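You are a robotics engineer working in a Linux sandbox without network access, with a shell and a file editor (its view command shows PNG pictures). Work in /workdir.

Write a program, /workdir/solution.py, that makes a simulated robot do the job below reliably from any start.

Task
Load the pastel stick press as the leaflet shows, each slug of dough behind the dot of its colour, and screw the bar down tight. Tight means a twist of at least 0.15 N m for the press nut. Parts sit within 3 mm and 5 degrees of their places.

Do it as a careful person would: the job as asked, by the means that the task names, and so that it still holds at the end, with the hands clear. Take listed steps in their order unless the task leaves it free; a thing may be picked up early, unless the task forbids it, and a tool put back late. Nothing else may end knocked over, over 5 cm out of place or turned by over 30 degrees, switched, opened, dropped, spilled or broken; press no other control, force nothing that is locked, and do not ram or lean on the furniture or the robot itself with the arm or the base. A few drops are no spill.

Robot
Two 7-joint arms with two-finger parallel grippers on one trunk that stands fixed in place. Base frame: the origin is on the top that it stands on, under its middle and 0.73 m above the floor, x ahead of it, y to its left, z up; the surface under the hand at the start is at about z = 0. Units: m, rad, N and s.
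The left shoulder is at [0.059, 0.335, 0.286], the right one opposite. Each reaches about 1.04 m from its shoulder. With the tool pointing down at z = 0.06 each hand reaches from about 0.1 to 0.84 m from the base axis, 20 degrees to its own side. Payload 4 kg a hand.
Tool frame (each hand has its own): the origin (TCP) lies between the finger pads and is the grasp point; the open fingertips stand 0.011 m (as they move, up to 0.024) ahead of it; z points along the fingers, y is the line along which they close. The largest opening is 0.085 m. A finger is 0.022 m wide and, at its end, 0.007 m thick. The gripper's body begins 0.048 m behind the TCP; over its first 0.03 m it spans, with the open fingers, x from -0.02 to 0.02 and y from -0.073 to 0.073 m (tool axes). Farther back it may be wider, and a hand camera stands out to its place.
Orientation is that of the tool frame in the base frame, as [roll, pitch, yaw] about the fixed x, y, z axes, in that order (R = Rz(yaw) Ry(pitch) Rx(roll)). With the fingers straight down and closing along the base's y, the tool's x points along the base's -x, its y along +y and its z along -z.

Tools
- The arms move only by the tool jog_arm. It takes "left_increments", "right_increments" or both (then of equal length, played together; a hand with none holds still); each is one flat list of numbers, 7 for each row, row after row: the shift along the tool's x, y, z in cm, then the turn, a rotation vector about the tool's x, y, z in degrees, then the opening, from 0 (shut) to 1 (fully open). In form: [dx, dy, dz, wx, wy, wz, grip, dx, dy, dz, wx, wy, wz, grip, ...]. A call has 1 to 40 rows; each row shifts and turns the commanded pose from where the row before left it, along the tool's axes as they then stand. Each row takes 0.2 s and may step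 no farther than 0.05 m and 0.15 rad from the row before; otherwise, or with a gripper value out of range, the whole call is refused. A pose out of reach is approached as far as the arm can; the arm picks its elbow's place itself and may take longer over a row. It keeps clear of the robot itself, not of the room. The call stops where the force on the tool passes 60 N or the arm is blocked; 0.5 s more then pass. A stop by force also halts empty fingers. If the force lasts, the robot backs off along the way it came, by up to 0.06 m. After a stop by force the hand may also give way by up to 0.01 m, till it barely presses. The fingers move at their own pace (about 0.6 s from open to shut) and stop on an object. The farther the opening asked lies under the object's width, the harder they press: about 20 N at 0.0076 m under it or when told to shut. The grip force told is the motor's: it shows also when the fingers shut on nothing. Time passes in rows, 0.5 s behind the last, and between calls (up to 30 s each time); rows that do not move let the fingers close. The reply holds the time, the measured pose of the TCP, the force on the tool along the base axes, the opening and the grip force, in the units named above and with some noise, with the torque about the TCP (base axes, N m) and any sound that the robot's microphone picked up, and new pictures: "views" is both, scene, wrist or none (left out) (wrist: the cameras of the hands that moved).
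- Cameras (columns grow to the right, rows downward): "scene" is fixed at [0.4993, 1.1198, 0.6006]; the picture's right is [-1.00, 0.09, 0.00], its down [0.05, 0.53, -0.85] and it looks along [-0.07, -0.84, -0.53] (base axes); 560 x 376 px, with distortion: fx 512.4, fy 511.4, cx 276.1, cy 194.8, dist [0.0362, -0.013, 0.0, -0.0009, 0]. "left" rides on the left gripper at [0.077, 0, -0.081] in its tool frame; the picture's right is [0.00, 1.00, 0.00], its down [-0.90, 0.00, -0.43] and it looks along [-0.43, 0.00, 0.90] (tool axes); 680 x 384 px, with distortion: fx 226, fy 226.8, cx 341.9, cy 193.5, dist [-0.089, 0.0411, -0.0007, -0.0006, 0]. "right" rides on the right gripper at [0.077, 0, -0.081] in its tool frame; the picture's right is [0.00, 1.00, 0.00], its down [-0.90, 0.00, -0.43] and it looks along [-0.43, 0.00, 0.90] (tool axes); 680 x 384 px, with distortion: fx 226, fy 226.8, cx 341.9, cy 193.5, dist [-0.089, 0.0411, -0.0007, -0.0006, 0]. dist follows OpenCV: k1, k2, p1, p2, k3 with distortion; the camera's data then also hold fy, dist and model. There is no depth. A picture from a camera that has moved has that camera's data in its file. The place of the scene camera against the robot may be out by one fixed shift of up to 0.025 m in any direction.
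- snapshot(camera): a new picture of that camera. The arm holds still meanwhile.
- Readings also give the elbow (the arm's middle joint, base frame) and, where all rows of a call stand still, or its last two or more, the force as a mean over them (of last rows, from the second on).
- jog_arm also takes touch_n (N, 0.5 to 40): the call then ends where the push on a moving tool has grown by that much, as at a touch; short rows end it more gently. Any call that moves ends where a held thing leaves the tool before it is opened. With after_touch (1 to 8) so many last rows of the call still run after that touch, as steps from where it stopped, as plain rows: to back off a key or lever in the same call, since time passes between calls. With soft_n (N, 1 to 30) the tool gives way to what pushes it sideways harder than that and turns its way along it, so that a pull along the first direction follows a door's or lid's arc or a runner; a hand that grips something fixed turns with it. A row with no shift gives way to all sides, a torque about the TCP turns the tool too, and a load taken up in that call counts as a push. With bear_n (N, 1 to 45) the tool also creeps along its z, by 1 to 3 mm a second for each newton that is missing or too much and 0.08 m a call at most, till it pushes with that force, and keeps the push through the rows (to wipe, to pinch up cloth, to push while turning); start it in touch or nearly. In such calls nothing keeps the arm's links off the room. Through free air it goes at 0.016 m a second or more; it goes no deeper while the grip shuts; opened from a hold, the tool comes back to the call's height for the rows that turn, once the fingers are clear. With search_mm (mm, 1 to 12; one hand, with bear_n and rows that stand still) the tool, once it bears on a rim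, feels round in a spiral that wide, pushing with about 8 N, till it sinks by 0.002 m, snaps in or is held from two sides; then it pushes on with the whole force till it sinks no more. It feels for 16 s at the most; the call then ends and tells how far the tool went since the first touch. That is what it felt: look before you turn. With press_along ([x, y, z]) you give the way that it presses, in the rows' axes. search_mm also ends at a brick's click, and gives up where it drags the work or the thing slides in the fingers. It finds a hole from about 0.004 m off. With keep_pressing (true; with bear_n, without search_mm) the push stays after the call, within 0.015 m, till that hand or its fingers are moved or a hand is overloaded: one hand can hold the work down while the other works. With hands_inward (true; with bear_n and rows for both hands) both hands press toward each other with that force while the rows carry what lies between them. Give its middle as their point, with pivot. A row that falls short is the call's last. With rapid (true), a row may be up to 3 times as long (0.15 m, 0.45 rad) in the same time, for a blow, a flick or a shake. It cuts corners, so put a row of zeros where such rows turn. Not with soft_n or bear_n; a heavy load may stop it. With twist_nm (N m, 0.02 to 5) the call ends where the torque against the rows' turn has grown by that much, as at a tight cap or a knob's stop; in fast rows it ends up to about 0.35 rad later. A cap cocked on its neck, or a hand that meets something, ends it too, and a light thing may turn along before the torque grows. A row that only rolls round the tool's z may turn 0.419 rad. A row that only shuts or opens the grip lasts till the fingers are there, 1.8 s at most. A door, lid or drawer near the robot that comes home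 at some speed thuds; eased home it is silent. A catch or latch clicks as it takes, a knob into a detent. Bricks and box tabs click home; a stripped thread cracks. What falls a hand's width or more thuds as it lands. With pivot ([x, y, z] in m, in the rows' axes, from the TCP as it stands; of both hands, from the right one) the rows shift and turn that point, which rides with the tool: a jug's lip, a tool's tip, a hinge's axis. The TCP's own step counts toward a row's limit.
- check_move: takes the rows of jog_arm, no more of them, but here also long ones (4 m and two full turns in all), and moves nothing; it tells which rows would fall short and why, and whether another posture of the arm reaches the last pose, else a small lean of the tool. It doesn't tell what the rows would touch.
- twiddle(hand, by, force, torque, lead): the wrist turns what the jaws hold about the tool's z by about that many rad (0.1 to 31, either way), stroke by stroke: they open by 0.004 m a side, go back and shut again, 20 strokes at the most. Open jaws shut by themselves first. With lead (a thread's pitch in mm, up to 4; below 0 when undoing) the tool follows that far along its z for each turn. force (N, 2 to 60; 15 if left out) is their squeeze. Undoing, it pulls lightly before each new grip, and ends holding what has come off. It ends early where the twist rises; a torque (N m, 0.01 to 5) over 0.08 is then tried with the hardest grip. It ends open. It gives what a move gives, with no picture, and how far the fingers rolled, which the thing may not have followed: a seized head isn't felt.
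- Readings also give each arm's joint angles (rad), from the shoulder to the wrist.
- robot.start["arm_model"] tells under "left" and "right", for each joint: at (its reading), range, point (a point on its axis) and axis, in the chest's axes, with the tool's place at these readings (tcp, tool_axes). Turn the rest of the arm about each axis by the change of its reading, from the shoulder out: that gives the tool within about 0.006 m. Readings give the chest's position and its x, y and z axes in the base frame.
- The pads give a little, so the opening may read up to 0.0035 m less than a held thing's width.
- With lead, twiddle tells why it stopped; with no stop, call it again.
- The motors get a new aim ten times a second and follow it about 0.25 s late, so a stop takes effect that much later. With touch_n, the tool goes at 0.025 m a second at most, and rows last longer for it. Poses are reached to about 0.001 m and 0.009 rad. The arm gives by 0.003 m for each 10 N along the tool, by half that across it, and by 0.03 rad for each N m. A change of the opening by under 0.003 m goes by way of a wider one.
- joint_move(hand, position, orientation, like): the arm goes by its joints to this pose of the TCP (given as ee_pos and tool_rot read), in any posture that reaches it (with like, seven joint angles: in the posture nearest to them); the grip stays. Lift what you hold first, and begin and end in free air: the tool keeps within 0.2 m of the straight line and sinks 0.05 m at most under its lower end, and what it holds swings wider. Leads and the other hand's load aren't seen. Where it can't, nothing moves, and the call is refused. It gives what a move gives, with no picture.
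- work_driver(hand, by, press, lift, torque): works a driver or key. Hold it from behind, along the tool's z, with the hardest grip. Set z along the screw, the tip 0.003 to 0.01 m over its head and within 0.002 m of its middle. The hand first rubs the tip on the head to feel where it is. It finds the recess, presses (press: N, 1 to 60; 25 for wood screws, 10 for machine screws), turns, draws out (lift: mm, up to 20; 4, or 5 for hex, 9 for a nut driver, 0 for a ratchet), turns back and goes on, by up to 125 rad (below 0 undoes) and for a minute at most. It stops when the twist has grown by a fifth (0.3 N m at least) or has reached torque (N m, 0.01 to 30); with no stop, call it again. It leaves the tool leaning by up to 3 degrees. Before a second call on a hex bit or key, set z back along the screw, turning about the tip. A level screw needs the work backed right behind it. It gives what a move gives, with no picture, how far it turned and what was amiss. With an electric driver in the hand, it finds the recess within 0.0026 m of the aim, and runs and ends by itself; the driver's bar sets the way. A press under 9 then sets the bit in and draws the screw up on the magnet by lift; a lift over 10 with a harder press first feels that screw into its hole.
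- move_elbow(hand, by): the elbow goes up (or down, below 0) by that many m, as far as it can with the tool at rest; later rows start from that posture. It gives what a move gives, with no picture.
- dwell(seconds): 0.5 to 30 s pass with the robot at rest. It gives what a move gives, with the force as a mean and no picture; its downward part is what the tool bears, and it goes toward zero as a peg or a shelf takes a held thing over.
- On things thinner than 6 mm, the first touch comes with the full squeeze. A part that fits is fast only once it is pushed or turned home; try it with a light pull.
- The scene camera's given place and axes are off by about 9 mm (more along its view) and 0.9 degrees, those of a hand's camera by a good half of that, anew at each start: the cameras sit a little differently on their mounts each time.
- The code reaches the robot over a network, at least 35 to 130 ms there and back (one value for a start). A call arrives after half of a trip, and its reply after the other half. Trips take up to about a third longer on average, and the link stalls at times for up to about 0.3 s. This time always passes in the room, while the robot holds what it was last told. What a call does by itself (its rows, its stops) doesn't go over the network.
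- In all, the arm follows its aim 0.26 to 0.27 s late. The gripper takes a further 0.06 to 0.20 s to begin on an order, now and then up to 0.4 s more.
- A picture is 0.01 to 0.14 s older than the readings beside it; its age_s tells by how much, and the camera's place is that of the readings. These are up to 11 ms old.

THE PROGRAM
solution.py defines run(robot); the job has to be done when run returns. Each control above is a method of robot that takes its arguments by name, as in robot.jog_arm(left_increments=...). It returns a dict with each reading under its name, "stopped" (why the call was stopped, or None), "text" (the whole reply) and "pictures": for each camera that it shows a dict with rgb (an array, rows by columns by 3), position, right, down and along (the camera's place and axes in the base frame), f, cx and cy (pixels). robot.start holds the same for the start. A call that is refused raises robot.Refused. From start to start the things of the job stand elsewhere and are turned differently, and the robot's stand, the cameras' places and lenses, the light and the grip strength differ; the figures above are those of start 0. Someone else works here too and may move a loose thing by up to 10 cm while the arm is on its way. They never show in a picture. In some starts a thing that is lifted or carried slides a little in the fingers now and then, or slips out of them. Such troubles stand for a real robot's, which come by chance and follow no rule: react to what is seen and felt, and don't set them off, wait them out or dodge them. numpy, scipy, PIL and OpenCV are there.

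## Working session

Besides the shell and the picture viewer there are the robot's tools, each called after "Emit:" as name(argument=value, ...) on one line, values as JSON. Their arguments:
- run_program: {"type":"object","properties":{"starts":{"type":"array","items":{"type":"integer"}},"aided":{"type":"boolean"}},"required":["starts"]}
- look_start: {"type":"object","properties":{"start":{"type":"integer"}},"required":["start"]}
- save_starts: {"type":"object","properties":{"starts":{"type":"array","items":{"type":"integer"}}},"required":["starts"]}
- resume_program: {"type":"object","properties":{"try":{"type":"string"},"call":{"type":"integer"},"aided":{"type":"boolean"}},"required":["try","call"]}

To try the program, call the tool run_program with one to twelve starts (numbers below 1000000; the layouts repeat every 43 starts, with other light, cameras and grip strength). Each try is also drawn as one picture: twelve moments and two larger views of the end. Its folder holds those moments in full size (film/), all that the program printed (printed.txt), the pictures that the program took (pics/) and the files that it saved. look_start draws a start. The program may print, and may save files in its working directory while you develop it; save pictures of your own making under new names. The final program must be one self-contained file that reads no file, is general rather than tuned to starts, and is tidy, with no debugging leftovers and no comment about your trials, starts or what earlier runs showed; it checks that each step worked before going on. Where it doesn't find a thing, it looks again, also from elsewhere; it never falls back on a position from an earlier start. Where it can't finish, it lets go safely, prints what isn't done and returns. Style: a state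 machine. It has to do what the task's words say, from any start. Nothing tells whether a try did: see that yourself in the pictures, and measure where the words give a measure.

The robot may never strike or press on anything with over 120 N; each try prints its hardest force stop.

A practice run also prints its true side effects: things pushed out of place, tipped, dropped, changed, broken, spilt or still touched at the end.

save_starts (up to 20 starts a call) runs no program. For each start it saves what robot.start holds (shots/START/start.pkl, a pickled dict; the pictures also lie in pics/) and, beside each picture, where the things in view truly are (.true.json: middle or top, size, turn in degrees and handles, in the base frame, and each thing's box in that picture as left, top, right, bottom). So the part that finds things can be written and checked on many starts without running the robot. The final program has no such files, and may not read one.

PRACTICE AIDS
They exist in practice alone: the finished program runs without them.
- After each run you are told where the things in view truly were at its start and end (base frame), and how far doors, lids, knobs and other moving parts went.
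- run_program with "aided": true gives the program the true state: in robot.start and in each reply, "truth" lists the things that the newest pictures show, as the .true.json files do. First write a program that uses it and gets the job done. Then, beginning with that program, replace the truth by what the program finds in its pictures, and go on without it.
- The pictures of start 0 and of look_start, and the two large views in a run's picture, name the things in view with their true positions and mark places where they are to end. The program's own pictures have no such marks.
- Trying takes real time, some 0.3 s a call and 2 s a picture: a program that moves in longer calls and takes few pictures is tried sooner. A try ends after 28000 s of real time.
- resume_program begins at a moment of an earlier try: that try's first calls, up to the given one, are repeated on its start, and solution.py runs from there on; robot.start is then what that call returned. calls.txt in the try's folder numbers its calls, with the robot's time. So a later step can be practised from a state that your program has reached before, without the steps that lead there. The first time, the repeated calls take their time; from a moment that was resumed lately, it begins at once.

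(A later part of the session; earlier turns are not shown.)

Emit:
run_program(starts=[1,2,3,7,11,13,16,18,20,25,36,39], aided=true)

```text
start 1: the program crashed; ended at 7 s after 5 calls; force stops 0; side effects: none; picture: runs/013_start1/film.png
truly, at the start (base frame, m): press base middle [0.315, 0.406, 0.067], turned -48.0 degrees; mould tube middle [0.681, 0.356, 0.03], turned 138.0 degrees; pastel dough slug middle [0.583, 0.486, 0.024], turned -139.0 degrees; rammer middle [0.239, 0.19, 0.022], turned -133.0 degrees; mould tube middle [0.719, 0.383, 0.03], turned -69.0 degrees; pastel dough slug middle [0.493, 0.47, 0.024], turned -139.0 degrees; rammer middle [0.395, 0.097, 0.022], turned -162.0 degrees; mould tube middle [0.437, 0.66, 0.03], turned 152.0 degrees; pastel dough slug middle [0.533, 0.504, 0.024], turned -139.0 degrees; rammer middle [0.175, 0.168, 0.022], turned 45.0 degrees; mould tube middle [0.633, 0.292, 0.03], turned 153.0 degrees; pastel dough slug middle [0.572, 0.538, 0.024], turned -139.0 degrees; rammer middle [0.34, 0.239, 0.022], turned 87.0 degrees; mould tube middle [0.452, 0.412, 0.03], turned 116.0 degrees; pastel dough slug middle [0.543, 0.452, 0.024], turned -139.0 degrees; rammer middle [0.187, 0.389, 0.022], turned 14.0 degrees
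truly, at the end (base frame, m): press base middle [0.315, 0.406, 0.067], turned -48.0 degrees; mould tube middle [0.681, 0.356, 0.03], turned 138.0 degrees; pastel dough slug middle [0.583, 0.486, 0.024], turned -139.0 degrees; rammer middle [0.239, 0.19, 0.022], turned -133.0 degrees; mould tube middle [0.719, 0.383, 0.03], turned -69.0 degrees; pastel dough slug middle [0.493, 0.47, 0.024], turned -139.0 degrees; rammer middle [0.395, 0.097, 0.022], turned -162.0 degrees; mould tube middle [0.437, 0.66, 0.03], turned 152.0 degrees; pastel dough slug middle [0.533, 0.504, 0.024], turned -139.0 degrees; rammer middle [0.175, 0.168, 0.022], turned 45.0 degrees; mould tube middle [0.633, 0.292, 0.03], turned 153.0 degrees; pastel dough slug middle [0.572, 0.538, 0.024], turned -139.0 degrees; rammer middle [0.34, 0.239, 0.022], turned 87.0 degrees; mould tube middle [0.452, 0.412, 0.03], turned 116.0 degrees; pastel dough slug middle [0.543, 0.452, 0.024], turned -139.0 degrees; rammer middle [0.187, 0.389, 0.022], turned 14.0 degrees
Traceback (most recent call last):
  File "solution.py", line 410, in run
    for p in plan: go(a,p,True,JM)
                   ~~^^^^^^^^^^^^^
  File "solution.py", line 398, in go
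    if look: x.view()
             ~~~~~~^^
  File "solution.py", line 327, in view
    return View(self.link.pictures[self.name], self.pose, self.gap, self.lens)
  File "solution.py", line 148, in __init__
    self.nominal = tool @ CAMERA_MOUNT
                   ~~~~~^~~~~~~~~~~~~~
TypeError: unsupported operand type(s) for @: 'float' and 'Pose'

start 2: the program ran to its end; ended at 153 s after 70 calls; force stops 0; side effects: none; picture: runs/013_start2/film.png
truly, at the start (base frame, m): press base middle [0.672, -0.406, 0.067], turned -125.0 degrees; mould tube middle [0.732, -0.512, 0.03], turned -172.0 degrees; pastel dough slug middle [0.721, -0.674, 0.024], turned 136.0 degrees; rammer middle [0.39, -0.568, 0.022], turned 97.0 degrees; mould tube middle [0.513, -0.716, 0.03], turned 149.0 degrees; pastel dough slug middle [0.696, -0.587, 0.024], turned 136.0 degrees; rammer middle [0.493, -0.398, 0.022], turned 116.0 degrees; mould tube middle [0.798, -0.457, 0.03], turned 126.0 degrees; pastel dough slug middle [0.734, -0.623, 0.024], turned 136.0 degrees; rammer middle [0.591, -0.292, 0.022], turned -129.0 degrees; mould tube middle [0.55, -0.691, 0.03], turned 46.0 degrees; pastel dough slug middle [0.772, -0.659, 0.024], turned 136.0 degrees; rammer middle [0.457, -0.193, 0.022], turned 28.0 degrees; mould tube middle [0.556, -0.779, 0.03], turned -118.0 degrees; pastel dough slug middle [0.683, -0.638, 0.024], turned 136.0 degrees; rammer middle [0.318, -0.162, 0.022], turned 180.0 degrees
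truly, at the end (base frame, m): press base middle [0.672, -0.406, 0.067], turned -125.0 degrees; mould tube middle [0.732, -0.512, 0.03], turned -172.0 degrees; pastel dough slug middle [0.721, -0.674, 0.024], turned 136.0 degrees; rammer middle [0.39, -0.568, 0.022], turned 97.0 degrees; mould tube middle [0.513, -0.716, 0.03], turned 149.0 degrees; pastel dough slug middle [0.696, -0.587, 0.024], turned 136.0 degrees; rammer middle [0.493, -0.398, 0.022], turned 117.0 degrees; mould tube middle [0.798, -0.457, 0.03], turned 126.0 degrees; pastel dough slug middle [0.734, -0.623, 0.024], turned 136.0 degrees; rammer middle [0.591, -0.293, 0.022], turned -130.0 degrees; mould tube middle [0.55, -0.691, 0.03], turned 46.0 degrees; pastel dough slug middle [0.772, -0.659, 0.024], turned 136.0 degrees; rammer middle [0.458, -0.194, 0.022], turned 28.0 degrees; mould tube middle [0.556, -0.779, 0.03], turned -118.0 degrees; pastel dough slug middle [0.683, -0.638, 0.024], turned 136.0 degrees; rammer middle [0.319, -0.162, 0.022], turned 179.0 degrees

start 3: the program ran to its end; ended at 128 s after 68 calls; force stops 0; side effects: none; picture: runs/013_start3/film.png
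truly, at the start (base frame, m): press base middle [0.564, -0.452, 0.067], turned 141.0 degrees; mould tube middle [0.835, -0.455, 0.03], turned -15.0 degrees; pastel dough slug middle [0.721, -0.665, 0.024], turned 140.0 degrees; rammer middle [0.662, -0.336, 0.022], turned 154.0 degrees; mould tube middle [0.768, -0.391, 0.03], turned 72.0 degrees; pastel dough slug middle [0.691, -0.579, 0.024], turned 140.0 degrees; rammer middle [0.55, -0.303, 0.022], turned -17.0 degrees; mould tube middle [0.753, -0.446, 0.03], turned 88.0 degrees; pastel dough slug middle [0.731, -0.613, 0.024], turned 140.0 degrees; rammer middle [0.318, -0.188, 0.022], turned -20.0 degrees; mould tube middle [0.502, -0.847, 0.03], turned 60.0 degrees; pastel dough slug middle [0.77, -0.647, 0.024], turned 140.0 degrees; rammer middle [0.672, -0.24, 0.022], turned -51.0 degrees; mould tube middle [0.576, -0.733, 0.03], turned 174.0 degrees; pastel dough slug middle [0.681, -0.631, 0.024], turned 140.0 degrees; rammer middle [0.163, -0.386, 0.022], turned -133.0 degrees
truly, at the end (base frame, m): press base middle [0.564, -0.452, 0.067], turned 141.0 degrees; mould tube middle [0.835, -0.455, 0.03], turned -15.0 degrees; pastel dough slug middle [0.721, -0.665, 0.024], turned 140.0 degrees; rammer middle [0.665, -0.333, 0.022], turned 154.0 degrees; mould tube middle [0.768, -0.391, 0.03], turned 72.0 degrees; pastel dough slug middle [0.691, -0.579, 0.024], turned 140.0 degrees; rammer middle [0.553, -0.301, 0.022], turned -17.0 degrees; mould tube middle [0.753, -0.446, 0.03], turned 88.0 degrees; pastel dough slug middle [0.731, -0.613, 0.024], turned 140.0 degrees; rammer middle [0.319, -0.187, 0.022], turned -19.0 degrees; mould tube middle [0.502, -0.847, 0.03], turned 60.0 degrees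; pastel dough slug middle [0.77, -0.647, 0.024], turned 140.0 degrees; rammer middle [0.673, -0.236, 0.022], turned -51.0 degrees; mould tube middle [0.576, -0.733, 0.03], turned 174.0 degrees; pastel dough slug middle [0.681, -0.631, 0.024], turned 140.0 degrees; rammer middle [0.163, -0.386, 0.022], turned -133.0 degrees

start 7: the program crashed; ended at 6 s after 5 calls; force stops 0; side effects: none; picture: runs/013_start7/film.png
truly, at the start (base frame, m): press base middle [0.491, 0.519, 0.067], turned -136.0 degrees; mould tube middle [0.556, 0.729, 0.03], turned -18.0 degrees; pastel dough slug middle [0.687, 0.677, 0.024], turned -145.0 degrees; rammer middle [0.514, 0.211, 0.022], turned -30.0 degrees; mould tube middle [0.575, 0.789, 0.03], turned -80.0 degrees; pastel dough slug middle [0.597, 0.67, 0.024], turned -145.0 degrees; rammer middle [0.217, 0.286, 0.022], turned -79.0 degrees; mould tube middle [0.453, 0.718, 0.03], turned -47.0 degrees; pastel dough slug middle [0.64, 0.7, 0.024], turned -145.0 degrees; rammer middle [0.296, 0.575, 0.022], turned -33.0 degrees; mould tube middle [0.808, 0.556, 0.03], turned 86.0 degrees; pastel dough slug middle [0.682, 0.729, 0.024], turned -145.0 degrees; rammer middle [0.27, 0.238, 0.022], turned 167.0 degrees; mould tube middle [0.365, 0.606, 0.03], turned -65.0 degrees; pastel dough slug middle [0.644, 0.647, 0.024], turned -145.0 degrees; rammer middle [0.391, 0.166, 0.022], turned -95.0 degrees
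truly, at the end (base frame, m): press base middle [0.491, 0.519, 0.067], turned -136.0 degrees; mould tube middle [0.556, 0.729, 0.03], turned -18.0 degrees; pastel dough slug middle [0.687, 0.677, 0.024], turned -145.0 degrees; rammer middle [0.514, 0.211, 0.022], turned -30.0 degrees; mould tube middle [0.575, 0.789, 0.03], turned -80.0 degrees; pastel dough slug middle [0.597, 0.67, 0.024], turned -145.0 degrees; rammer middle [0.217, 0.286, 0.022], turned -79.0 degrees; mould tube middle [0.453, 0.718, 0.03], turned -47.0 degrees; pastel dough slug middle [0.64, 0.7, 0.024], turned -145.0 degrees; rammer middle [0.296, 0.575, 0.022], turned -33.0 degrees; mould tube middle [0.808, 0.556, 0.03], turned 86.0 degrees; pastel dough slug middle [0.682, 0.729, 0.024], turned -145.0 degrees; rammer middle [0.27, 0.238, 0.022], turned 167.0 degrees; mould tube middle [0.365, 0.606, 0.03], turned -65.0 degrees; pastel dough slug middle [0.644, 0.647, 0.024], turned -145.0 degrees; rammer middle [0.391, 0.166, 0.022], turned -95.0 degrees
Traceback (most recent call last):
  File "solution.py", line 410, in run
    for p in plan: go(a,p,True,JM)
                   ~~^^^^^^^^^^^^^
  File "solution.py", line 398, in go
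    if look: x.view()
             ~~~~~~^^
  File "solution.py", line 327, in view
    return View(self.link.pictures[self.name], self.pose, self.gap, self.lens)
  File "solution.py", line 148, in __init__
    self.nominal = tool @ CAMERA_MOUNT
                   ~~~~~^~~~~~~~~~~~~~
TypeError: unsupported operand type(s) for @: 'float' and 'Pose'

start 11: the program ran to its end; ended at 216 s after 113 calls; force stops 0; side effects: none; picture: runs/013_start11/film.png
truly, at the start (base frame, m): press base middle [0.298, 0.453, 0.067], turned -50.0 degrees; mould tube middle [0.63, 0.344, 0.03], turned 51.0 degrees; pastel dough slug middle [0.603, 0.606, 0.024], turned -129.0 degrees; rammer middle [0.384, 0.532, 0.022], turned -98.0 degrees; mould tube middle [0.793, 0.462, 0.03], turned 115.0 degrees; pastel dough slug middle [0.519, 0.574, 0.024], turned -129.0 degrees; rammer middle [0.25, 0.3, 0.022], turned -52.0 degrees; mould tube middle [0.406, 0.717, 0.03], turned -141.0 degrees; pastel dough slug middle [0.551, 0.615, 0.024], turned -129.0 degrees; rammer middle [0.491, 0.193, 0.022], turned -146.0 degrees; mould tube middle [0.754, 0.487, 0.03], turned -104.0 degrees; pastel dough slug middle [0.584, 0.655, 0.024], turned -129.0 degrees; rammer middle [0.215, 0.324, 0.022], turned -21.0 degrees; mould tube middle [0.478, 0.629, 0.03], turned 44.0 degrees; pastel dough slug middle [0.571, 0.566, 0.024], turned -129.0 degrees; rammer middle [0.158, 0.456, 0.022], turned -91.0 degrees
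truly, at the end (base frame, m): press base middle [0.298, 0.453, 0.067], turned -50.0 degrees; mould tube middle [0.63, 0.344, 0.03], turned 51.0 degrees; pastel dough slug middle [0.592, 0.6, 0.019], turned -51.0 degrees; rammer middle [0.385, 0.534, 0.022], turned -98.0 degrees; mould tube middle [0.793, 0.462, 0.03], turned 115.0 degrees; pastel dough slug middle [0.429, 0.54, 0.007], turned -146.0 degrees; rammer middle [0.25, 0.3, 0.022], turned -52.0 degrees; mould tube middle [0.407, 0.718, 0.03], turned -140.0 degrees; pastel dough slug middle [0.527, 0.628, 0.015], turned -126.0 degrees; rammer middle [0.491, 0.193, 0.022], turned -146.0 degrees; mould tube middle [0.754, 0.487, 0.03], turned -104.0 degrees; pastel dough slug middle [0.585, 0.657, 0.024], turned -134.0 degrees; rammer middle [0.215, 0.324, 0.022], turned -21.0 degrees; mould tube middle [0.48, 0.631, 0.03], turned 46.0 degrees; pastel dough slug middle [0.56, 0.577, 0.019], turned -130.0 degrees; rammer middle [0.158, 0.456, 0.022], turned -91.0 degrees

start 13: the program ran to its end; ended at 207 s after 111 calls; force stops 0; side effects: none; picture: runs/013_start13/film.png
truly, at the start (base frame, m): press base middle [0.496, 0.426, 0.067], turned -137.0 degrees; mould tube middle [0.519, 0.65, 0.03], turned -20.0 degrees; pastel dough slug middle [0.678, 0.605, 0.024], turned -145.0 degrees; rammer middle [0.274, 0.181, 0.022], turned -178.0 degrees; mould tube middle [0.825, 0.484, 0.03], turned -3.0 degrees; pastel dough slug middle [0.588, 0.597, 0.024], turned -145.0 degrees; rammer middle [0.508, 0.183, 0.022], turned -139.0 degrees; mould tube middle [0.74, 0.407, 0.03], turned 113.0 degrees; pastel dough slug middle [0.631, 0.627, 0.024], turned -145.0 degrees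; rammer middle [0.304, 0.306, 0.022], turned -173.0 degrees; mould tube middle [0.458, 0.533, 0.03], turned -56.0 degrees; pastel dough slug middle [0.673, 0.657, 0.024], turned -145.0 degrees; rammer middle [0.461, 0.089, 0.022], turned 166.0 degrees; mould tube middle [0.597, 0.721, 0.03], turned -36.0 degrees; pastel dough slug middle [0.636, 0.575, 0.024], turned -145.0 degrees; rammer middle [0.3, 0.133, 0.022], turned 41.0 degrees
truly, at the end (base frame, m): press base middle [0.496, 0.426, 0.067], turned -137.0 degrees; mould tube middle [0.519, 0.65, 0.03], turned -22.0 degrees; pastel dough slug middle [0.675, 0.605, 0.024], turned -144.0 degrees; rammer middle [0.274, 0.181, 0.022], turned -178.0 degrees; mould tube middle [0.825, 0.484, 0.03], turned -3.0 degrees; pastel dough slug middle [0.575, 0.617, 0.016], turned -162.0 degrees; rammer middle [0.508, 0.183, 0.022], turned -139.0 degrees; mould tube middle [0.74, 0.407, 0.03], turned 113.0 degrees; pastel dough slug middle [0.628, 0.627, 0.024], turned -139.0 degrees; rammer middle [0.304, 0.306, 0.022], turned -173.0 degrees; mould tube middle [0.582, 0.407, 0.021], turned -65.0 degrees; pastel dough slug middle [0.67, 0.657, 0.024], turned -144.0 degrees; rammer middle [0.461, 0.089, 0.022], turned 166.0 degrees; mould tube middle [0.597, 0.721, 0.03], turned -36.0 degrees; pastel dough slug middle [0.635, 0.575, 0.024], turned -143.0 degrees; rammer middle [0.3, 0.134, 0.022], turned 40.0 degrees

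start 16: the program ran to its end; ended at 237 s after 124 calls; force stops 0; side effects: none; picture: runs/013_start16/film.png
truly, at the start (base frame, m): press base middle [0.488, -0.228, 0.067], turned 40.0 degrees; mould tube middle [0.59, -0.344, 0.03], turned -14.0 degrees; pastel dough slug middle [0.58, -0.52, 0.024], turned 135.0 degrees; rammer middle [0.449, -0.137, 0.022], turned 110.0 degrees; mould tube middle [0.498, -0.655, 0.03], turned 174.0 degrees; pastel dough slug middle [0.557, -0.432, 0.024], turned 135.0 degrees; rammer middle [0.273, -0.496, 0.022], turned -84.0 degrees; mould tube middle [0.421, -0.604, 0.03], turned 43.0 degrees; pastel dough slug middle [0.594, -0.469, 0.024], turned 135.0 degrees; rammer middle [0.057, -0.1, 0.022], turned 105.0 degrees; mould tube middle [0.443, -0.645, 0.03], turned 24.0 degrees; pastel dough slug middle [0.631, -0.506, 0.024], turned 135.0 degrees; rammer middle [0.154, 0.009, 0.022], turned -32.0 degrees; mould tube middle [0.546, -0.324, 0.03], turned 60.0 degrees; pastel dough slug middle [0.543, -0.483, 0.024], turned 135.0 degrees; rammer middle [0.217, -0.119, 0.022], turned 74.0 degrees
truly, at the end (base frame, m): press base middle [0.488, -0.228, 0.067], turned 40.0 degrees; mould tube middle [0.591, -0.344, 0.03], turned -14.0 degrees; pastel dough slug middle [0.58, -0.52, 0.024], turned 138.0 degrees; rammer middle [0.449, -0.136, 0.022], turned 110.0 degrees; mould tube middle [0.498, -0.655, 0.03], turned 174.0 degrees; pastel dough slug middle [0.555, -0.431, 0.024], turned 134.0 degrees; rammer middle [0.273, -0.496, 0.022], turned -84.0 degrees; mould tube middle [0.421, -0.604, 0.03], turned 43.0 degrees; pastel dough slug middle [0.592, -0.469, 0.024], turned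 135.0 degrees; rammer middle [0.057, -0.1, 0.022], turned 105.0 degrees; mould tube middle [0.443, -0.645, 0.03], turned 24.0 degrees; pastel dough slug middle [0.63, -0.504, 0.024], turned 136.0 degrees; rammer middle [0.153, 0.01, 0.022], turned -32.0 degrees; mould tube middle [0.546, -0.325, 0.03], turned 60.0 degrees; pastel dough slug middle [0.542, -0.484, 0.024], turned 136.0 degrees; rammer middle [0.217, -0.119, 0.022], turned 74.0 degrees

start 18: the program crashed; ended at 7 s after 5 calls; force stops 0; side effects: none; picture: runs/013_start18/film.png
truly, at the start (base frame, m): press base middle [0.493, 0.508, 0.067], turned -130.0 degrees; mould tube middle [0.863, 0.516, 0.03], turned -37.0 degrees; pastel dough slug middle [0.686, 0.663, 0.024], turned -139.0 degrees; rammer middle [0.281, 0.262, 0.022], turned -82.0 degrees; mould tube middle [0.746, 0.493, 0.03], turned 123.0 degrees; pastel dough slug middle [0.597, 0.647, 0.024], turned -139.0 degrees; rammer middle [0.494, 0.267, 0.022], turned -23.0 degrees; mould tube middle [0.825, 0.562, 0.03], turned 179.0 degrees; pastel dough slug middle [0.636, 0.681, 0.024], turned -139.0 degrees; rammer middle [0.375, 0.557, 0.022], turned 44.0 degrees; mould tube middle [0.553, 0.702, 0.03], turned 180.0 degrees; pastel dough slug middle [0.676, 0.715, 0.024], turned -139.0 degrees; rammer middle [0.33, 0.382, 0.022], turned -128.0 degrees; mould tube middle [0.682, 0.58, 0.034], turned -135.0 degrees; pastel dough slug middle [0.646, 0.629, 0.024], turned -139.0 degrees; rammer middle [0.438, 0.162, 0.022], turned -55.0 degrees
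truly, at the end (base frame, m): press base middle [0.493, 0.508, 0.067], turned -130.0 degrees; mould tube middle [0.863, 0.516, 0.03], turned -37.0 degrees; pastel dough slug middle [0.686, 0.663, 0.024], turned -139.0 degrees; rammer middle [0.281, 0.262, 0.022], turned -82.0 degrees; mould tube middle [0.746, 0.493, 0.03], turned 123.0 degrees; pastel dough slug middle [0.597, 0.647, 0.024], turned -139.0 degrees; rammer middle [0.494, 0.267, 0.022], turned -23.0 degrees; mould tube middle [0.825, 0.562, 0.03], turned 179.0 degrees; pastel dough slug middle [0.636, 0.681, 0.024], turned -139.0 degrees; rammer middle [0.375, 0.557, 0.022], turned 44.0 degrees; mould tube middle [0.553, 0.702, 0.03], turned 180.0 degrees; pastel dough slug middle [0.676, 0.715, 0.024], turned -139.0 degrees; rammer middle [0.33, 0.382, 0.022], turned -128.0 degrees; mould tube middle [0.682, 0.58, 0.034], turned -135.0 degrees; pastel dough slug middle [0.646, 0.629, 0.024], turned -139.0 degrees; rammer middle [0.438, 0.162, 0.022], turned -55.0 degrees
Traceback (most recent call last):
  File "solution.py", line 410, in run
    for p in plan: go(a,p,True,JM)
                   ~~^^^^^^^^^^^^^
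  File "solution.py", line 398, in go
    if look: x.view()
             ~~~~~~^^
  File "solution.py", line 327, in view
    return View(self.link.pictures[self.name], self.pose, self.gap, self.lens)
  File "solution.py", line 148, in __init__
    self.nominal = tool @ CAMERA_MOUNT
                   ~~~~~^~~~~~~~~~~~~~
TypeError: unsupported operand type(s) for @: 'float' and 'Pose'

start 20: the program crashed; ended at 7 s after 5 calls; force stops 0; side effects: none; picture: runs/013_start20/film.png
truly, at the start (base frame, m): press base middle [0.473, 0.482, 0.067], turned -136.0 degrees; mould tube middle [0.402, 0.542, 0.03], turned 58.0 degrees; pastel dough slug middle [0.67, 0.639, 0.024], turned -136.0 degrees; rammer middle [0.19, 0.293, 0.022], turned 22.0 degrees; mould tube middle [0.62, 0.351, 0.03], turned -128.0 degrees; pastel dough slug middle [0.582, 0.618, 0.024], turned -136.0 degrees; rammer middle [0.673, 0.412, 0.022], turned 133.0 degrees; mould tube middle [0.708, 0.446, 0.03], turned 142.0 degrees; pastel dough slug middle [0.619, 0.654, 0.024], turned -136.0 degrees; rammer middle [0.307, 0.396, 0.022], turned 130.0 degrees; mould tube middle [0.436, 0.664, 0.03], turned -11.0 degrees; pastel dough slug middle [0.656, 0.69, 0.024], turned -136.0 degrees; rammer middle [0.271, 0.132, 0.022], turned -120.0 degrees; mould tube middle [0.496, 0.628, 0.03], turned -160.0 degrees; pastel dough slug middle [0.632, 0.603, 0.024], turned -136.0 degrees; rammer middle [0.461, 0.237, 0.022], turned -141.0 degrees
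truly, at the end (base frame, m): press base middle [0.473, 0.482, 0.067], turned -136.0 degrees; mould tube middle [0.402, 0.542, 0.03], turned 58.0 degrees; pastel dough slug middle [0.67, 0.639, 0.024], turned -136.0 degrees; rammer middle [0.19, 0.293, 0.022], turned 22.0 degrees; mould tube middle [0.62, 0.351, 0.03], turned -128.0 degrees; pastel dough slug middle [0.582, 0.618, 0.024], turned -136.0 degrees; rammer middle [0.673, 0.412, 0.022], turned 133.0 degrees; mould tube middle [0.708, 0.446, 0.03], turned 142.0 degrees; pastel dough slug middle [0.619, 0.654, 0.024], turned -136.0 degrees; rammer middle [0.307, 0.396, 0.022], turned 130.0 degrees; mould tube middle [0.436, 0.664, 0.03], turned -11.0 degrees; pastel dough slug middle [0.656, 0.69, 0.024], turned -136.0 degrees; rammer middle [0.271, 0.132, 0.022], turned -120.0 degrees; mould tube middle [0.496, 0.628, 0.03], turned -160.0 degrees; pastel dough slug middle [0.632, 0.603, 0.024], turned -136.0 degrees; rammer middle [0.461, 0.237, 0.022], turned -141.0 degrees
Traceback (most recent call last):
  File "solution.py", line 410, in run
    for p in plan: go(a,p,True,JM)
                   ~~^^^^^^^^^^^^^
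  File "solution.py", line 398, in go
    if look: x.view()
             ~~~~~~^^
  File "solution.py", line 327, in view
    return View(self.link.pictures[self.name], self.pose, self.gap, self.lens)
  File "solution.py", line 148, in __init__
    self.nominal = tool @ CAMERA_MOUNT
                   ~~~~~^~~~~~~~~~~~~~
TypeError: unsupported operand type(s) for @: 'float' and 'Pose'

start 25: the program crashed; ended at 7 s after 5 calls; force stops 0; side effects: none; picture: runs/013_start25/film.png
truly, at the start (base frame, m): press base middle [0.385, 0.342, 0.067], turned -134.0 degrees; mould tube middle [0.318, 0.429, 0.03], turned -134.0 degrees; pastel dough slug middle [0.586, 0.504, 0.024], turned -135.0 degrees; rammer middle [0.29, 0.482, 0.022], turned -74.0 degrees; mould tube middle [0.672, 0.339, 0.03], turned -44.0 degrees; pastel dough slug middle [0.499, 0.481, 0.024], turned -135.0 degrees; rammer middle [0.207, -0.013, 0.022], turned 75.0 degrees; mould tube middle [0.761, 0.423, 0.03], turned 139.0 degrees; pastel dough slug middle [0.535, 0.518, 0.024], turned -135.0 degrees; rammer middle [0.222, 0.216, 0.022], turned -80.0 degrees; mould tube middle [0.728, 0.393, 0.03], turned 130.0 degrees; pastel dough slug middle [0.572, 0.555, 0.024], turned -135.0 degrees; rammer middle [0.105, 0.202, 0.022], turned 60.0 degrees; mould tube middle [0.467, 0.599, 0.03], turned -65.0 degrees; pastel dough slug middle [0.55, 0.467, 0.024], turned -135.0 degrees; rammer middle [0.216, 0.057, 0.01], turned -22.0 degrees
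truly, at the end (base frame, m): press base middle [0.385, 0.342, 0.067], turned -134.0 degrees; mould tube middle [0.318, 0.429, 0.03], turned -134.0 degrees; pastel dough slug middle [0.586, 0.504, 0.024], turned -135.0 degrees; rammer middle [0.29, 0.482, 0.022], turned -74.0 degrees; mould tube middle [0.672, 0.339, 0.03], turned -44.0 degrees; pastel dough slug middle [0.499, 0.481, 0.024], turned -135.0 degrees; rammer middle [0.207, -0.013, 0.022], turned 75.0 degrees; mould tube middle [0.761, 0.423, 0.03], turned 139.0 degrees; pastel dough slug middle [0.535, 0.518, 0.024], turned -135.0 degrees; rammer middle [0.222, 0.216, 0.022], turned -80.0 degrees; mould tube middle [0.728, 0.393, 0.03], turned 130.0 degrees; pastel dough slug middle [0.572, 0.555, 0.024], turned -135.0 degrees; rammer middle [0.105, 0.202, 0.022], turned 60.0 degrees; mould tube middle [0.467, 0.599, 0.03], turned -65.0 degrees; pastel dough slug middle [0.55, 0.467, 0.024], turned -135.0 degrees; rammer middle [0.216, 0.057, 0.01], turned -22.0 degrees
Traceback (most recent call last):
  File "solution.py", line 410, in run
    for p in plan: go(a,p,True,JM)
                   ~~^^^^^^^^^^^^^
  File "solution.py", line 398, in go
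    if look: x.view()
             ~~~~~~^^
  File "solution.py", line 327, in view
    return View(self.link.pictures[self.name], self.pose, self.gap, self.lens)
  File "solution.py", line 148, in __init__
    self.nominal = tool @ CAMERA_MOUNT
                   ~~~~~^~~~~~~~~~~~~~
TypeError: unsupported operand type(s) for @: 'float' and 'Pose'

start 36: the program ran to its end; ended at 200 s after 112 calls; force stops 0; side effects: none; picture: runs/013_start36/film.png
truly, at the start (base frame, m): press base middle [0.644, -0.357, 0.067], turned 47.0 degrees; mould tube middle [0.741, -0.375, 0.03], turned -101.0 degrees; pastel dough slug middle [0.65, -0.6, 0.024], turned 138.0 degrees; rammer middle [0.212, -0.363, 0.022], turned -61.0 degrees; mould tube middle [0.529, -0.488, 0.03], turned 66.0 degrees; pastel dough slug middle [0.623, -0.513, 0.024], turned 138.0 degrees; rammer middle [0.131, -0.385, 0.022], turned -6.0 degrees; mould tube middle [0.676, -0.488, 0.03], turned 47.0 degrees; pastel dough slug middle [0.662, -0.548, 0.024], turned 138.0 degrees; rammer middle [0.179, -0.164, 0.022], turned -1.0 degrees; mould tube middle [0.391, -0.311, 0.03], turned -49.0 degrees; pastel dough slug middle [0.7, -0.583, 0.024], turned 138.0 degrees; rammer middle [0.531, -0.208, 0.022], turned -96.0 degrees; mould tube middle [0.512, -0.754, 0.03], turned 7.0 degrees; pastel dough slug middle [0.611, -0.565, 0.024], turned 138.0 degrees; rammer middle [0.261, -0.121, 0.022], turned -5.0 degrees
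truly, at the end (base frame, m): press base middle [0.644, -0.357, 0.067], turned 47.0 degrees; mould tube middle [0.741, -0.375, 0.03], turned -101.0 degrees; pastel dough slug middle [0.65, -0.598, 0.024], turned 140.0 degrees; rammer middle [0.212, -0.363, 0.022], turned -61.0 degrees; mould tube middle [0.529, -0.488, 0.03], turned 66.0 degrees; pastel dough slug middle [0.622, -0.512, 0.024], turned 139.0 degrees; rammer middle [0.131, -0.385, 0.022], turned -6.0 degrees; mould tube middle [0.678, -0.489, 0.03], turned 50.0 degrees; pastel dough slug middle [0.661, -0.548, 0.024], turned 144.0 degrees; rammer middle [0.179, -0.164, 0.022], turned -1.0 degrees; mould tube middle [0.392, -0.312, 0.03], turned -49.0 degrees; pastel dough slug middle [0.699, -0.582, 0.024], turned 138.0 degrees; rammer middle [0.531, -0.208, 0.022], turned -96.0 degrees; mould tube middle [0.512, -0.754, 0.03], turned 7.0 degrees; pastel dough slug middle [0.611, -0.565, 0.024], turned 140.0 degrees; rammer middle [0.261, -0.122, 0.022], turned -5.0 degrees

start 39: the program crashed; ended at 7 s after 5 calls; force stops 0; side effects: none; picture: runs/013_start39/film.png
truly, at the start (base frame, m): press base middle [0.477, -0.392, 0.067], turned 135.0 degrees; mould tube middle [0.752, -0.324, 0.03], turned 79.0 degrees; pastel dough slug middle [0.648, -0.596, 0.024], turned 132.0 degrees; rammer middle [0.149, -0.309, 0.022], turned -58.0 degrees; mould tube middle [0.591, -0.358, 0.03], turned 90.0 degrees; pastel dough slug middle [0.629, -0.507, 0.024], turned 132.0 degrees; rammer middle [0.605, -0.295, 0.022], turned 171.0 degrees; mould tube middle [0.674, -0.274, 0.03], turned -58.0 degrees; pastel dough slug middle [0.664, -0.546, 0.024], turned 132.0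 degrees; rammer middle [0.264, -0.11, 0.022], turned -129.0 degrees; mould tube middle [0.485, -0.683, 0.03], turned -175.0 degrees; pastel dough slug middle [0.699, -0.584, 0.024], turned 132.0 degrees; rammer middle [0.317, -0.232, 0.022], turned 70.0 degrees; mould tube middle [0.668, -0.419, 0.03], turned 86.0 degrees; pastel dough slug middle [0.613, -0.557, 0.024], turned 132.0 degrees; rammer middle [0.186, -0.354, 0.022], turned -138.0 degrees
truly, at the end (base frame, m): press base middle [0.477, -0.392, 0.067], turned 135.0 degrees; mould tube middle [0.752, -0.324, 0.03], turned 79.0 degrees; pastel dough slug middle [0.648, -0.596, 0.024], turned 132.0 degrees; rammer middle [0.149, -0.309, 0.022], turned -58.0 degrees; mould tube middle [0.591, -0.358, 0.03], turned 90.0 degrees; pastel dough slug middle [0.629, -0.507, 0.024], turned 132.0 degrees; rammer middle [0.605, -0.295, 0.022], turned 171.0 degrees; mould tube middle [0.674, -0.274, 0.03], turned -58.0 degrees; pastel dough slug middle [0.664, -0.546, 0.024], turned 132.0 degrees; rammer middle [0.264, -0.11, 0.022], turned -129.0 degrees; mould tube middle [0.485, -0.683, 0.03], turned -175.0 degrees; pastel dough slug middle [0.699, -0.584, 0.024], turned 132.0 degrees; rammer middle [0.317, -0.232, 0.022], turned 70.0 degrees; mould tube middle [0.668, -0.419, 0.03], turned 86.0 degrees; pastel dough slug middle [0.613, -0.557, 0.024], turned 132.0 degrees; rammer middle [0.186, -0.354, 0.022], turned -138.0 degrees
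Traceback (most recent call last):
  File "solution.py", line 410, in run
    for p in plan: go(a,p,True,JM)
                   ~~^^^^^^^^^^^^^
  File "solution.py", line 398, in go
    if look: x.view()
             ~~~~~~^^
  File "solution.py", line 327, in view
    return View(self.link.pictures[self.name], self.pose, self.gap, self.lens)
  File "solution.py", line 148, in __init__
    self.nominal = tool @ CAMERA_MOUNT
                   ~~~~~^~~~~~~~~~~~~~
TypeError: unsupported operand type(s) for @: 'float' and 'Pose'
```

```bash
cd /workdir; sed -i 's/View(self.link.pictures\[self.name\], self.pose, self.gap, self.lens)/View(self.link.pictures[self.name], self.lens, self.pose, self.gap)/' dev/src/20_arm.py; head -32 runs/013_start11/log.txt | cut -c1-200; for s in 11 13; do echo == $s; grep -v '^jog\|straightened' runs/013_start$s/log.txt | cut -c1-330; done; grep -h 'real\|MOVED\|\[.* jog_arm' runs/013_start{2,3,16,36}/log.txt | cut -c1-200; cat runs/013*/log.txt | grep -o 'elbow [0-9]*' | cut -d' ' -f2 | sort -n | tail -30 | xargs
```

```text
jog 2.3 2.2 [ 0.6  2.2 -0.6] [ 0.79 -0.15  0.    1.7   0.    1.59  2.44] [0.759, -0.15, -0.017, 1.698, -0.005, 1.59, 2.452] elbow 2
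jog 1.9 2.0 [0.  2.  2.2] [-0.05  0.42  0.    1.27  0.    1.45 -2.3 ] [0.129, 0.428, 0.307, 1.274, -0.127, 1.459, -2.189] elbow 27
jog 2.4 2.6 [-1.8 -0.2  0.5] [-0.67  0.53  0.    1.1  -0.    1.51 -1.6 ] [-0.463, 0.538, 0.391, 1.115, -0.195, 1.524, -1.457] elbow 40
jog 2.3 1.8 [ 0.5  0.1 -2.6] [-0.8   0.13  0.    1.68 -0.    1.33 -0.86] [-0.525, 0.129, 0.319, 1.691, -0.038, 1.326, -0.808] elbow 10
jog 3.5 2.4 [ 0.4 -0.1 -0.3] [-0.07  0.09  0.    1.72 -0.    1.33 -0.71] [-0.115, 0.094, -0.044, 1.719, 0.007, 1.328, -0.719] elbow 9
jog 2.8 2.3 [-3.  -0.2 -1. ] [-0.15  0.83  0.    0.55  0.    1.76 -0.55] [-0.168, 0.82, -0.051, 0.574, 0.031, 1.747, -0.559] elbow 13
jog 2.3 1.8 [-0.1 -1.2  1.8] [-0.42  0.83  0.    0.54  0.    1.77  0.34] [-0.459, 0.84, -0.138, 0.531, 0.103, 1.773, 0.305] elbow 16
jog 2.7 3.2 [ 1.7 -1.   1.1] [ 0.31  0.3   0.    1.45 -0.    1.39  0.56] [-0.024, 0.349, -0.485, 1.431, 0.162, 1.403, 0.407] elbow 56
jog 2.6 2.6 [ 2.  -1.3 -3.7] [-0.45  0.18  0.    1.62  0.    1.34  1.24] [-0.644, 0.194, -0.234, 1.618, 0.045, 1.332, 1.192] elbow 22
jog 2.2 2.6 [-4.2  2.   1.1] [0.11 0.68 0.   0.84 0.   1.63 1.37] [-0.063, 0.71, -0.442, 0.836, 0.284, 1.644, 1.225] elbow 54
jog 2.7 2.8 [ 0.  -1.5  3.5] [-0.48 -0.04  0.    1.85  0.    1.33  2.62] [-0.941, -0.033, -0.436, 1.836, -0.014, 1.332, 2.639] elbow 2
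jog 1.8 2.1 [ 1.3 -1.2 -2.2] [-0.33  0.49  0.    1.16 -0.    1.48  2.62] [-0.606, 0.548, -0.517, 1.152, 0.264, 1.504, 2.421] elbow 64
jog 1.9 2.4 [-3.  -2.2 -0.9] [ 0.26 -0.04  0.    1.86 -0.    1.32  2.61] [-0.548, -0.03, -0.777, 1.841, -0.019, 1.321, 2.649] elbow 9
  straightened 2.9 [0.068, -0.031, -0.18, 1.848, -0.005, 1.325, 2.625]
# base views 16
jog 0.9 2.0 [-0.2  0.6 -1.7] [-0.48 -0.01  0.    1.93  0.    1.22  2.62] [-0.278, -0.017, 0.204, 1.943, 0.003, 1.215, 2.625] elbow 8
jog 1.5 1.4 [3.1 0.4 1.8] [-0.48  0.15  0.    2.18  0.    0.81  2.62] [-0.298, 0.15, 0.206, 2.178, -0.044, 0.817, 2.676] elbow 7
jog 2.2 3.2 [-0.2 -0.1 -1.3] [-0.34  0.15  0.    2.19  0.    0.8   0.91] [-0.04, 0.15, 0.344, 2.197, -0.072, 0.803, 1.0] elbow 16
jog 2.9 3.2 [-0.9 -1.3 -0.1] [-0.48  0.15  0.    2.19  0.    0.81 -0.52] [0.035, 0.154, 0.588, 2.204, -0.12, 0.81, -0.368] elbow 29
jog 2.4 3.2 [ 0.3 -0.3  0.5] [-0.63  0.15  0.    2.18  0.    0.81 -1.94] [0.169, 0.19, 0.934, 2.208, -0.211, 0.831, -1.67] elbow 53
  straightened 3.1 [-0.569, 0.152, 0.07, 2.183, -0.014, 0.813, -1.918]
# parts 22
jog 2.7 3.8 [0.2 0.2 0.8] [-0.47  0.79  0.    0.96 -0.    1.39 -0.  ] [-0.625, 0.824, -0.377, 0.948, 0.278, 1.408, -0.155] elbow 54
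jog 3.9 2.4 [-1.1 -5.8 -3.3] [-0.46  0.08  0.    2.12 -0.    0.94 -0.02] [-0.913, 0.101, -0.485, 2.107, 0.061, 0.946, -0.082] elbow 23
jog 2.9 2.2 [0.9 1.3 7.5] [-0.47  0.8   0.    0.93 -0.    1.42  0.  ] [-0.632, 0.831, -0.403, 0.918, 0.298, 1.443, -0.154] elbow 58
# carry pastel dough slug [(26, 2, 0, 27, 1), (27, 2, 0, 28, 1), (28, 2, 0, 28, 1), (29, 1, 0, 27, 1), (30, 2, 0, 28, 1), (31, 1, -1, 27, 1)] 14.3 27.6
jog 1.4 2.6 [-1.1  1.6 -0.8] [-0.56  0.28  0.    1.85  0.    1.01  0.  ] [-0.911, 0.312, -0.442, 1.841, 0.15, 1.021, -0.145] elbow 51
# MOVED 35 75.0 pastel dough slug [593. 597.  19.] 89 14 hand [382. 534.  97.]
jog 2.0 1.4 [ 1.1 -1.  -1.1] [-0.48  0.08  0.    2.1   0.    0.96 -0.08] [-0.948, 0.11, -0.511, 2.091, 0.065, 0.955, -0.155] elbow 25
jog 1.3 1.2 [-3.5 -0.6 -1.3] [-0.56  0.28  0.    1.85  0.    1.01  0.  ] [-0.922, 0.311, -0.456, 1.848, 0.154, 1.021, -0.152] elbow 50
# carry rammer [(37, 0, 0, 29, 0), (38, 0, 0, 29, 0), (39, 0, 0, 29, 0), (40, 1, 0, 29, 0), (41, 0, 0, 29, 0), (42, 1, 0, 29, 0)] 21.5 26.7
jog 0.7 1.4 [-0.6  2.6  0.8] [-0.49  0.57  0.    1.37  0.    1.2   0.  ] [-0.744, 0.62, -0.431, 1.353, 0.258, 1.23, -0.197] elbow 67
== 11
# base views 16
# parts 22
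# carry pastel dough slug [(26, 2, 0, 27, 1), (27, 2, 0, 28, 1), (28, 2, 0, 28, 1), (29, 1, 0, 27, 1), (30, 2, 0, 28, 1), (31, 1, -1, 27, 1)] 14.3 27.6
# MOVED 35 75.0 pastel dough slug [593. 597.  19.] 89 14 hand [382. 534.  97.]
# carry rammer [(37, 0, 0, 29, 0), (38, 0, 0, 29, 0), (39, 0, 0, 29, 0), (40, 1, 0, 29, 0), (41, 0, 0, 29, 0), (42, 1, 0, 29, 0)] 21.5 26.7
# carry pastel dough slug [(48, -1, 0, 26, 1), (49, -1, 0, 26, 1), (50, 0, 0, 26, 1), (51, -1, 0, 26, 1), (52, -1, 0, 26, 1), (53, 0, 0, 26, 0)] 14.3 26.9
# MOVED 58 111.6 pastel dough slug [429. 540.   7.] 90 98 hand [409. 719. 110.]
# carry mould tube [(60, 0, 0, 28, 0), (61, 0, 0, 29, 0), (62, 0, 1, 28, 1), (63, 0, 0, 28, 0), (64, 0, 0, 28, 1), (65, 0, 0, 28, 1)] 21.1 24.0
# MOVED 72 140.1 pastel dough slug [567. 565.  24.] 0 4 hand [548. 614.  52.]
# carry pastel dough slug [(72, -1, 0, 28, 1), (73, -1, 0, 28, 1), (74, -1, -1, 28, 1), (75, -1, 0, 28, 1), (76, -2, 0, 27, 1), (77, -2, 0, 28, 1)] 14.5 27.2
# MOVED 81 159.4 pastel dough slug [527. 624.  16.] 122 27 hand [586. 652.  98.]
# carry pastel dough slug [(83, -2, -1, 27, 1), (84, -2, 0, 28, 1), (85, -2, 0, 27, 1), (86, -2, 0, 28, 1), (87, -2, 0, 28, 1), (88, -2, 0, 27, 1)] 14.5 26.8
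# carry mould tube [(95, 2, 0, 27, 0), (96, 3, 0, 27, 0), (97, 3, 0, 27, 1), (98, 2, 0, 27, 0), (99, 2, 0, 27, 0), (100, 2, 0, 27, 0)] 22.4 26.8
# MOVED 107 205.4 pastel dough slug [527. 628.  15.] 120 4 hand [568. 568. 214.]
# carry pastel dough slug [(106, 1, -1, 27, 1), (107, 1, 0, 27, 1), (108, 1, 0, 27, 0), (109, 1, -1, 27, 1), (110, 1, -1, 27, 0), (111, 1, 0, 27, 0)] 14.4 27.2
# real 205.22384929656982
== 13
# base views 16
# parts 22
# carry mould tube [(26, 0, 0, 30, 0), (27, 1, 0, 29, 0), (28, 0, 0, 30, 0), (29, 1, 0, 29, 0), (30, 1, 0, 29, 0), (31, 1, 0, 30, 0)] 22.0 41.3
# carry pastel dough slug [(37, -1, 0, 28, 1), (38, -1, 0, 28, 1), (39, -1, 0, 28, 1), (40, -1, -1, 27, 1), (41, -1, 0, 28, 1), (42, -1, -1, 28, 1)] 14.5 42.7
# carry pastel dough slug [(48, -1, 0, 28, 0), (49, -1, 0, 29, 0), (50, -2, -1, 28, 0), (51, -2, 0, 28, 1), (52, -1, -1, 28, 0), (53, -1, 0, 28, 0)] 14.4 39.0
# MOVED 57 112.1 pastel dough slug [575. 617.  17.] 126 25 hand [628. 626.  97.]
# carry pastel dough slug [(59, 0, 0, 27, 0), (60, 0, 0, 27, 0), (61, 0, 0, 27, 0), (62, -1, 0, 28, 0), (63, 0, 0, 27, 0), (64, 0, 0, 28, 0)] 14.4 38.1
  [72 jog_arm] ['heard: thud']
  [73 jog_arm] ['stopped in row 2 (left hand): the held thing left the tool; the commanded pose is now the measured one']
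the left arm stopped: stopped in row 2 (left hand): the held thing left the tool; the commanded pose is now the measured one
# MOVED 74 138.8 mould tube [582. 407.  21.] 90 158 hand [459. 531.  75.]
# carry mould tube [(70, -1, 0, 31, 0), (71, -2, 0, 32, 0), (72, -10, 58, 191, 94), (73, -37, 73, 193, 90), (74, 122, 53, 45, 0), (75, 121, 54, 30, 0)] 10.8 0.1
# carry mould tube [(81, 0, 0, 31, 0), (82, 0, 0, 31, 0), (83, 0, 0, 31, 0), (84, 0, 0, 31, 0), (85, 0, 0, 31, 0), (86, 0, 0, 31, 0)] 21.8 42.2
# carry pastel dough slug [(92, 0, 0, 29, 1), (93, -1, 0, 28, 1), (94, -1, 0, 29, 1), (95, 0, 0, 28, 1), (96, 0, 0, 28, 1), (97, 0, 0, 28, 1)] 14.0 42.6
# carry rammer [(104, 0, 0, 29, 0), (105, 0, 0, 28, 1), (106, 0, 0, 29, 1), (107, -1, 0, 29, 1), (108, -1, 0, 29, 1), (109, 0, 0, 28, 1)] 21.6 41.9
# real 195.92717838287354
# real 131.77079033851624
# MOVED 37 74.4 rammer [ 665. -333.   22.] 0 4 hand [ 550. -304.   91.]
# real 117.35319519042969
# real 214.21286153793335
# real 197.297945022583
64 64 64 65 65 66 67 67 67 71 74 75 76 77 79 80 81 82 85 87 92 105 106 121 122 125 125 139 157 177
```

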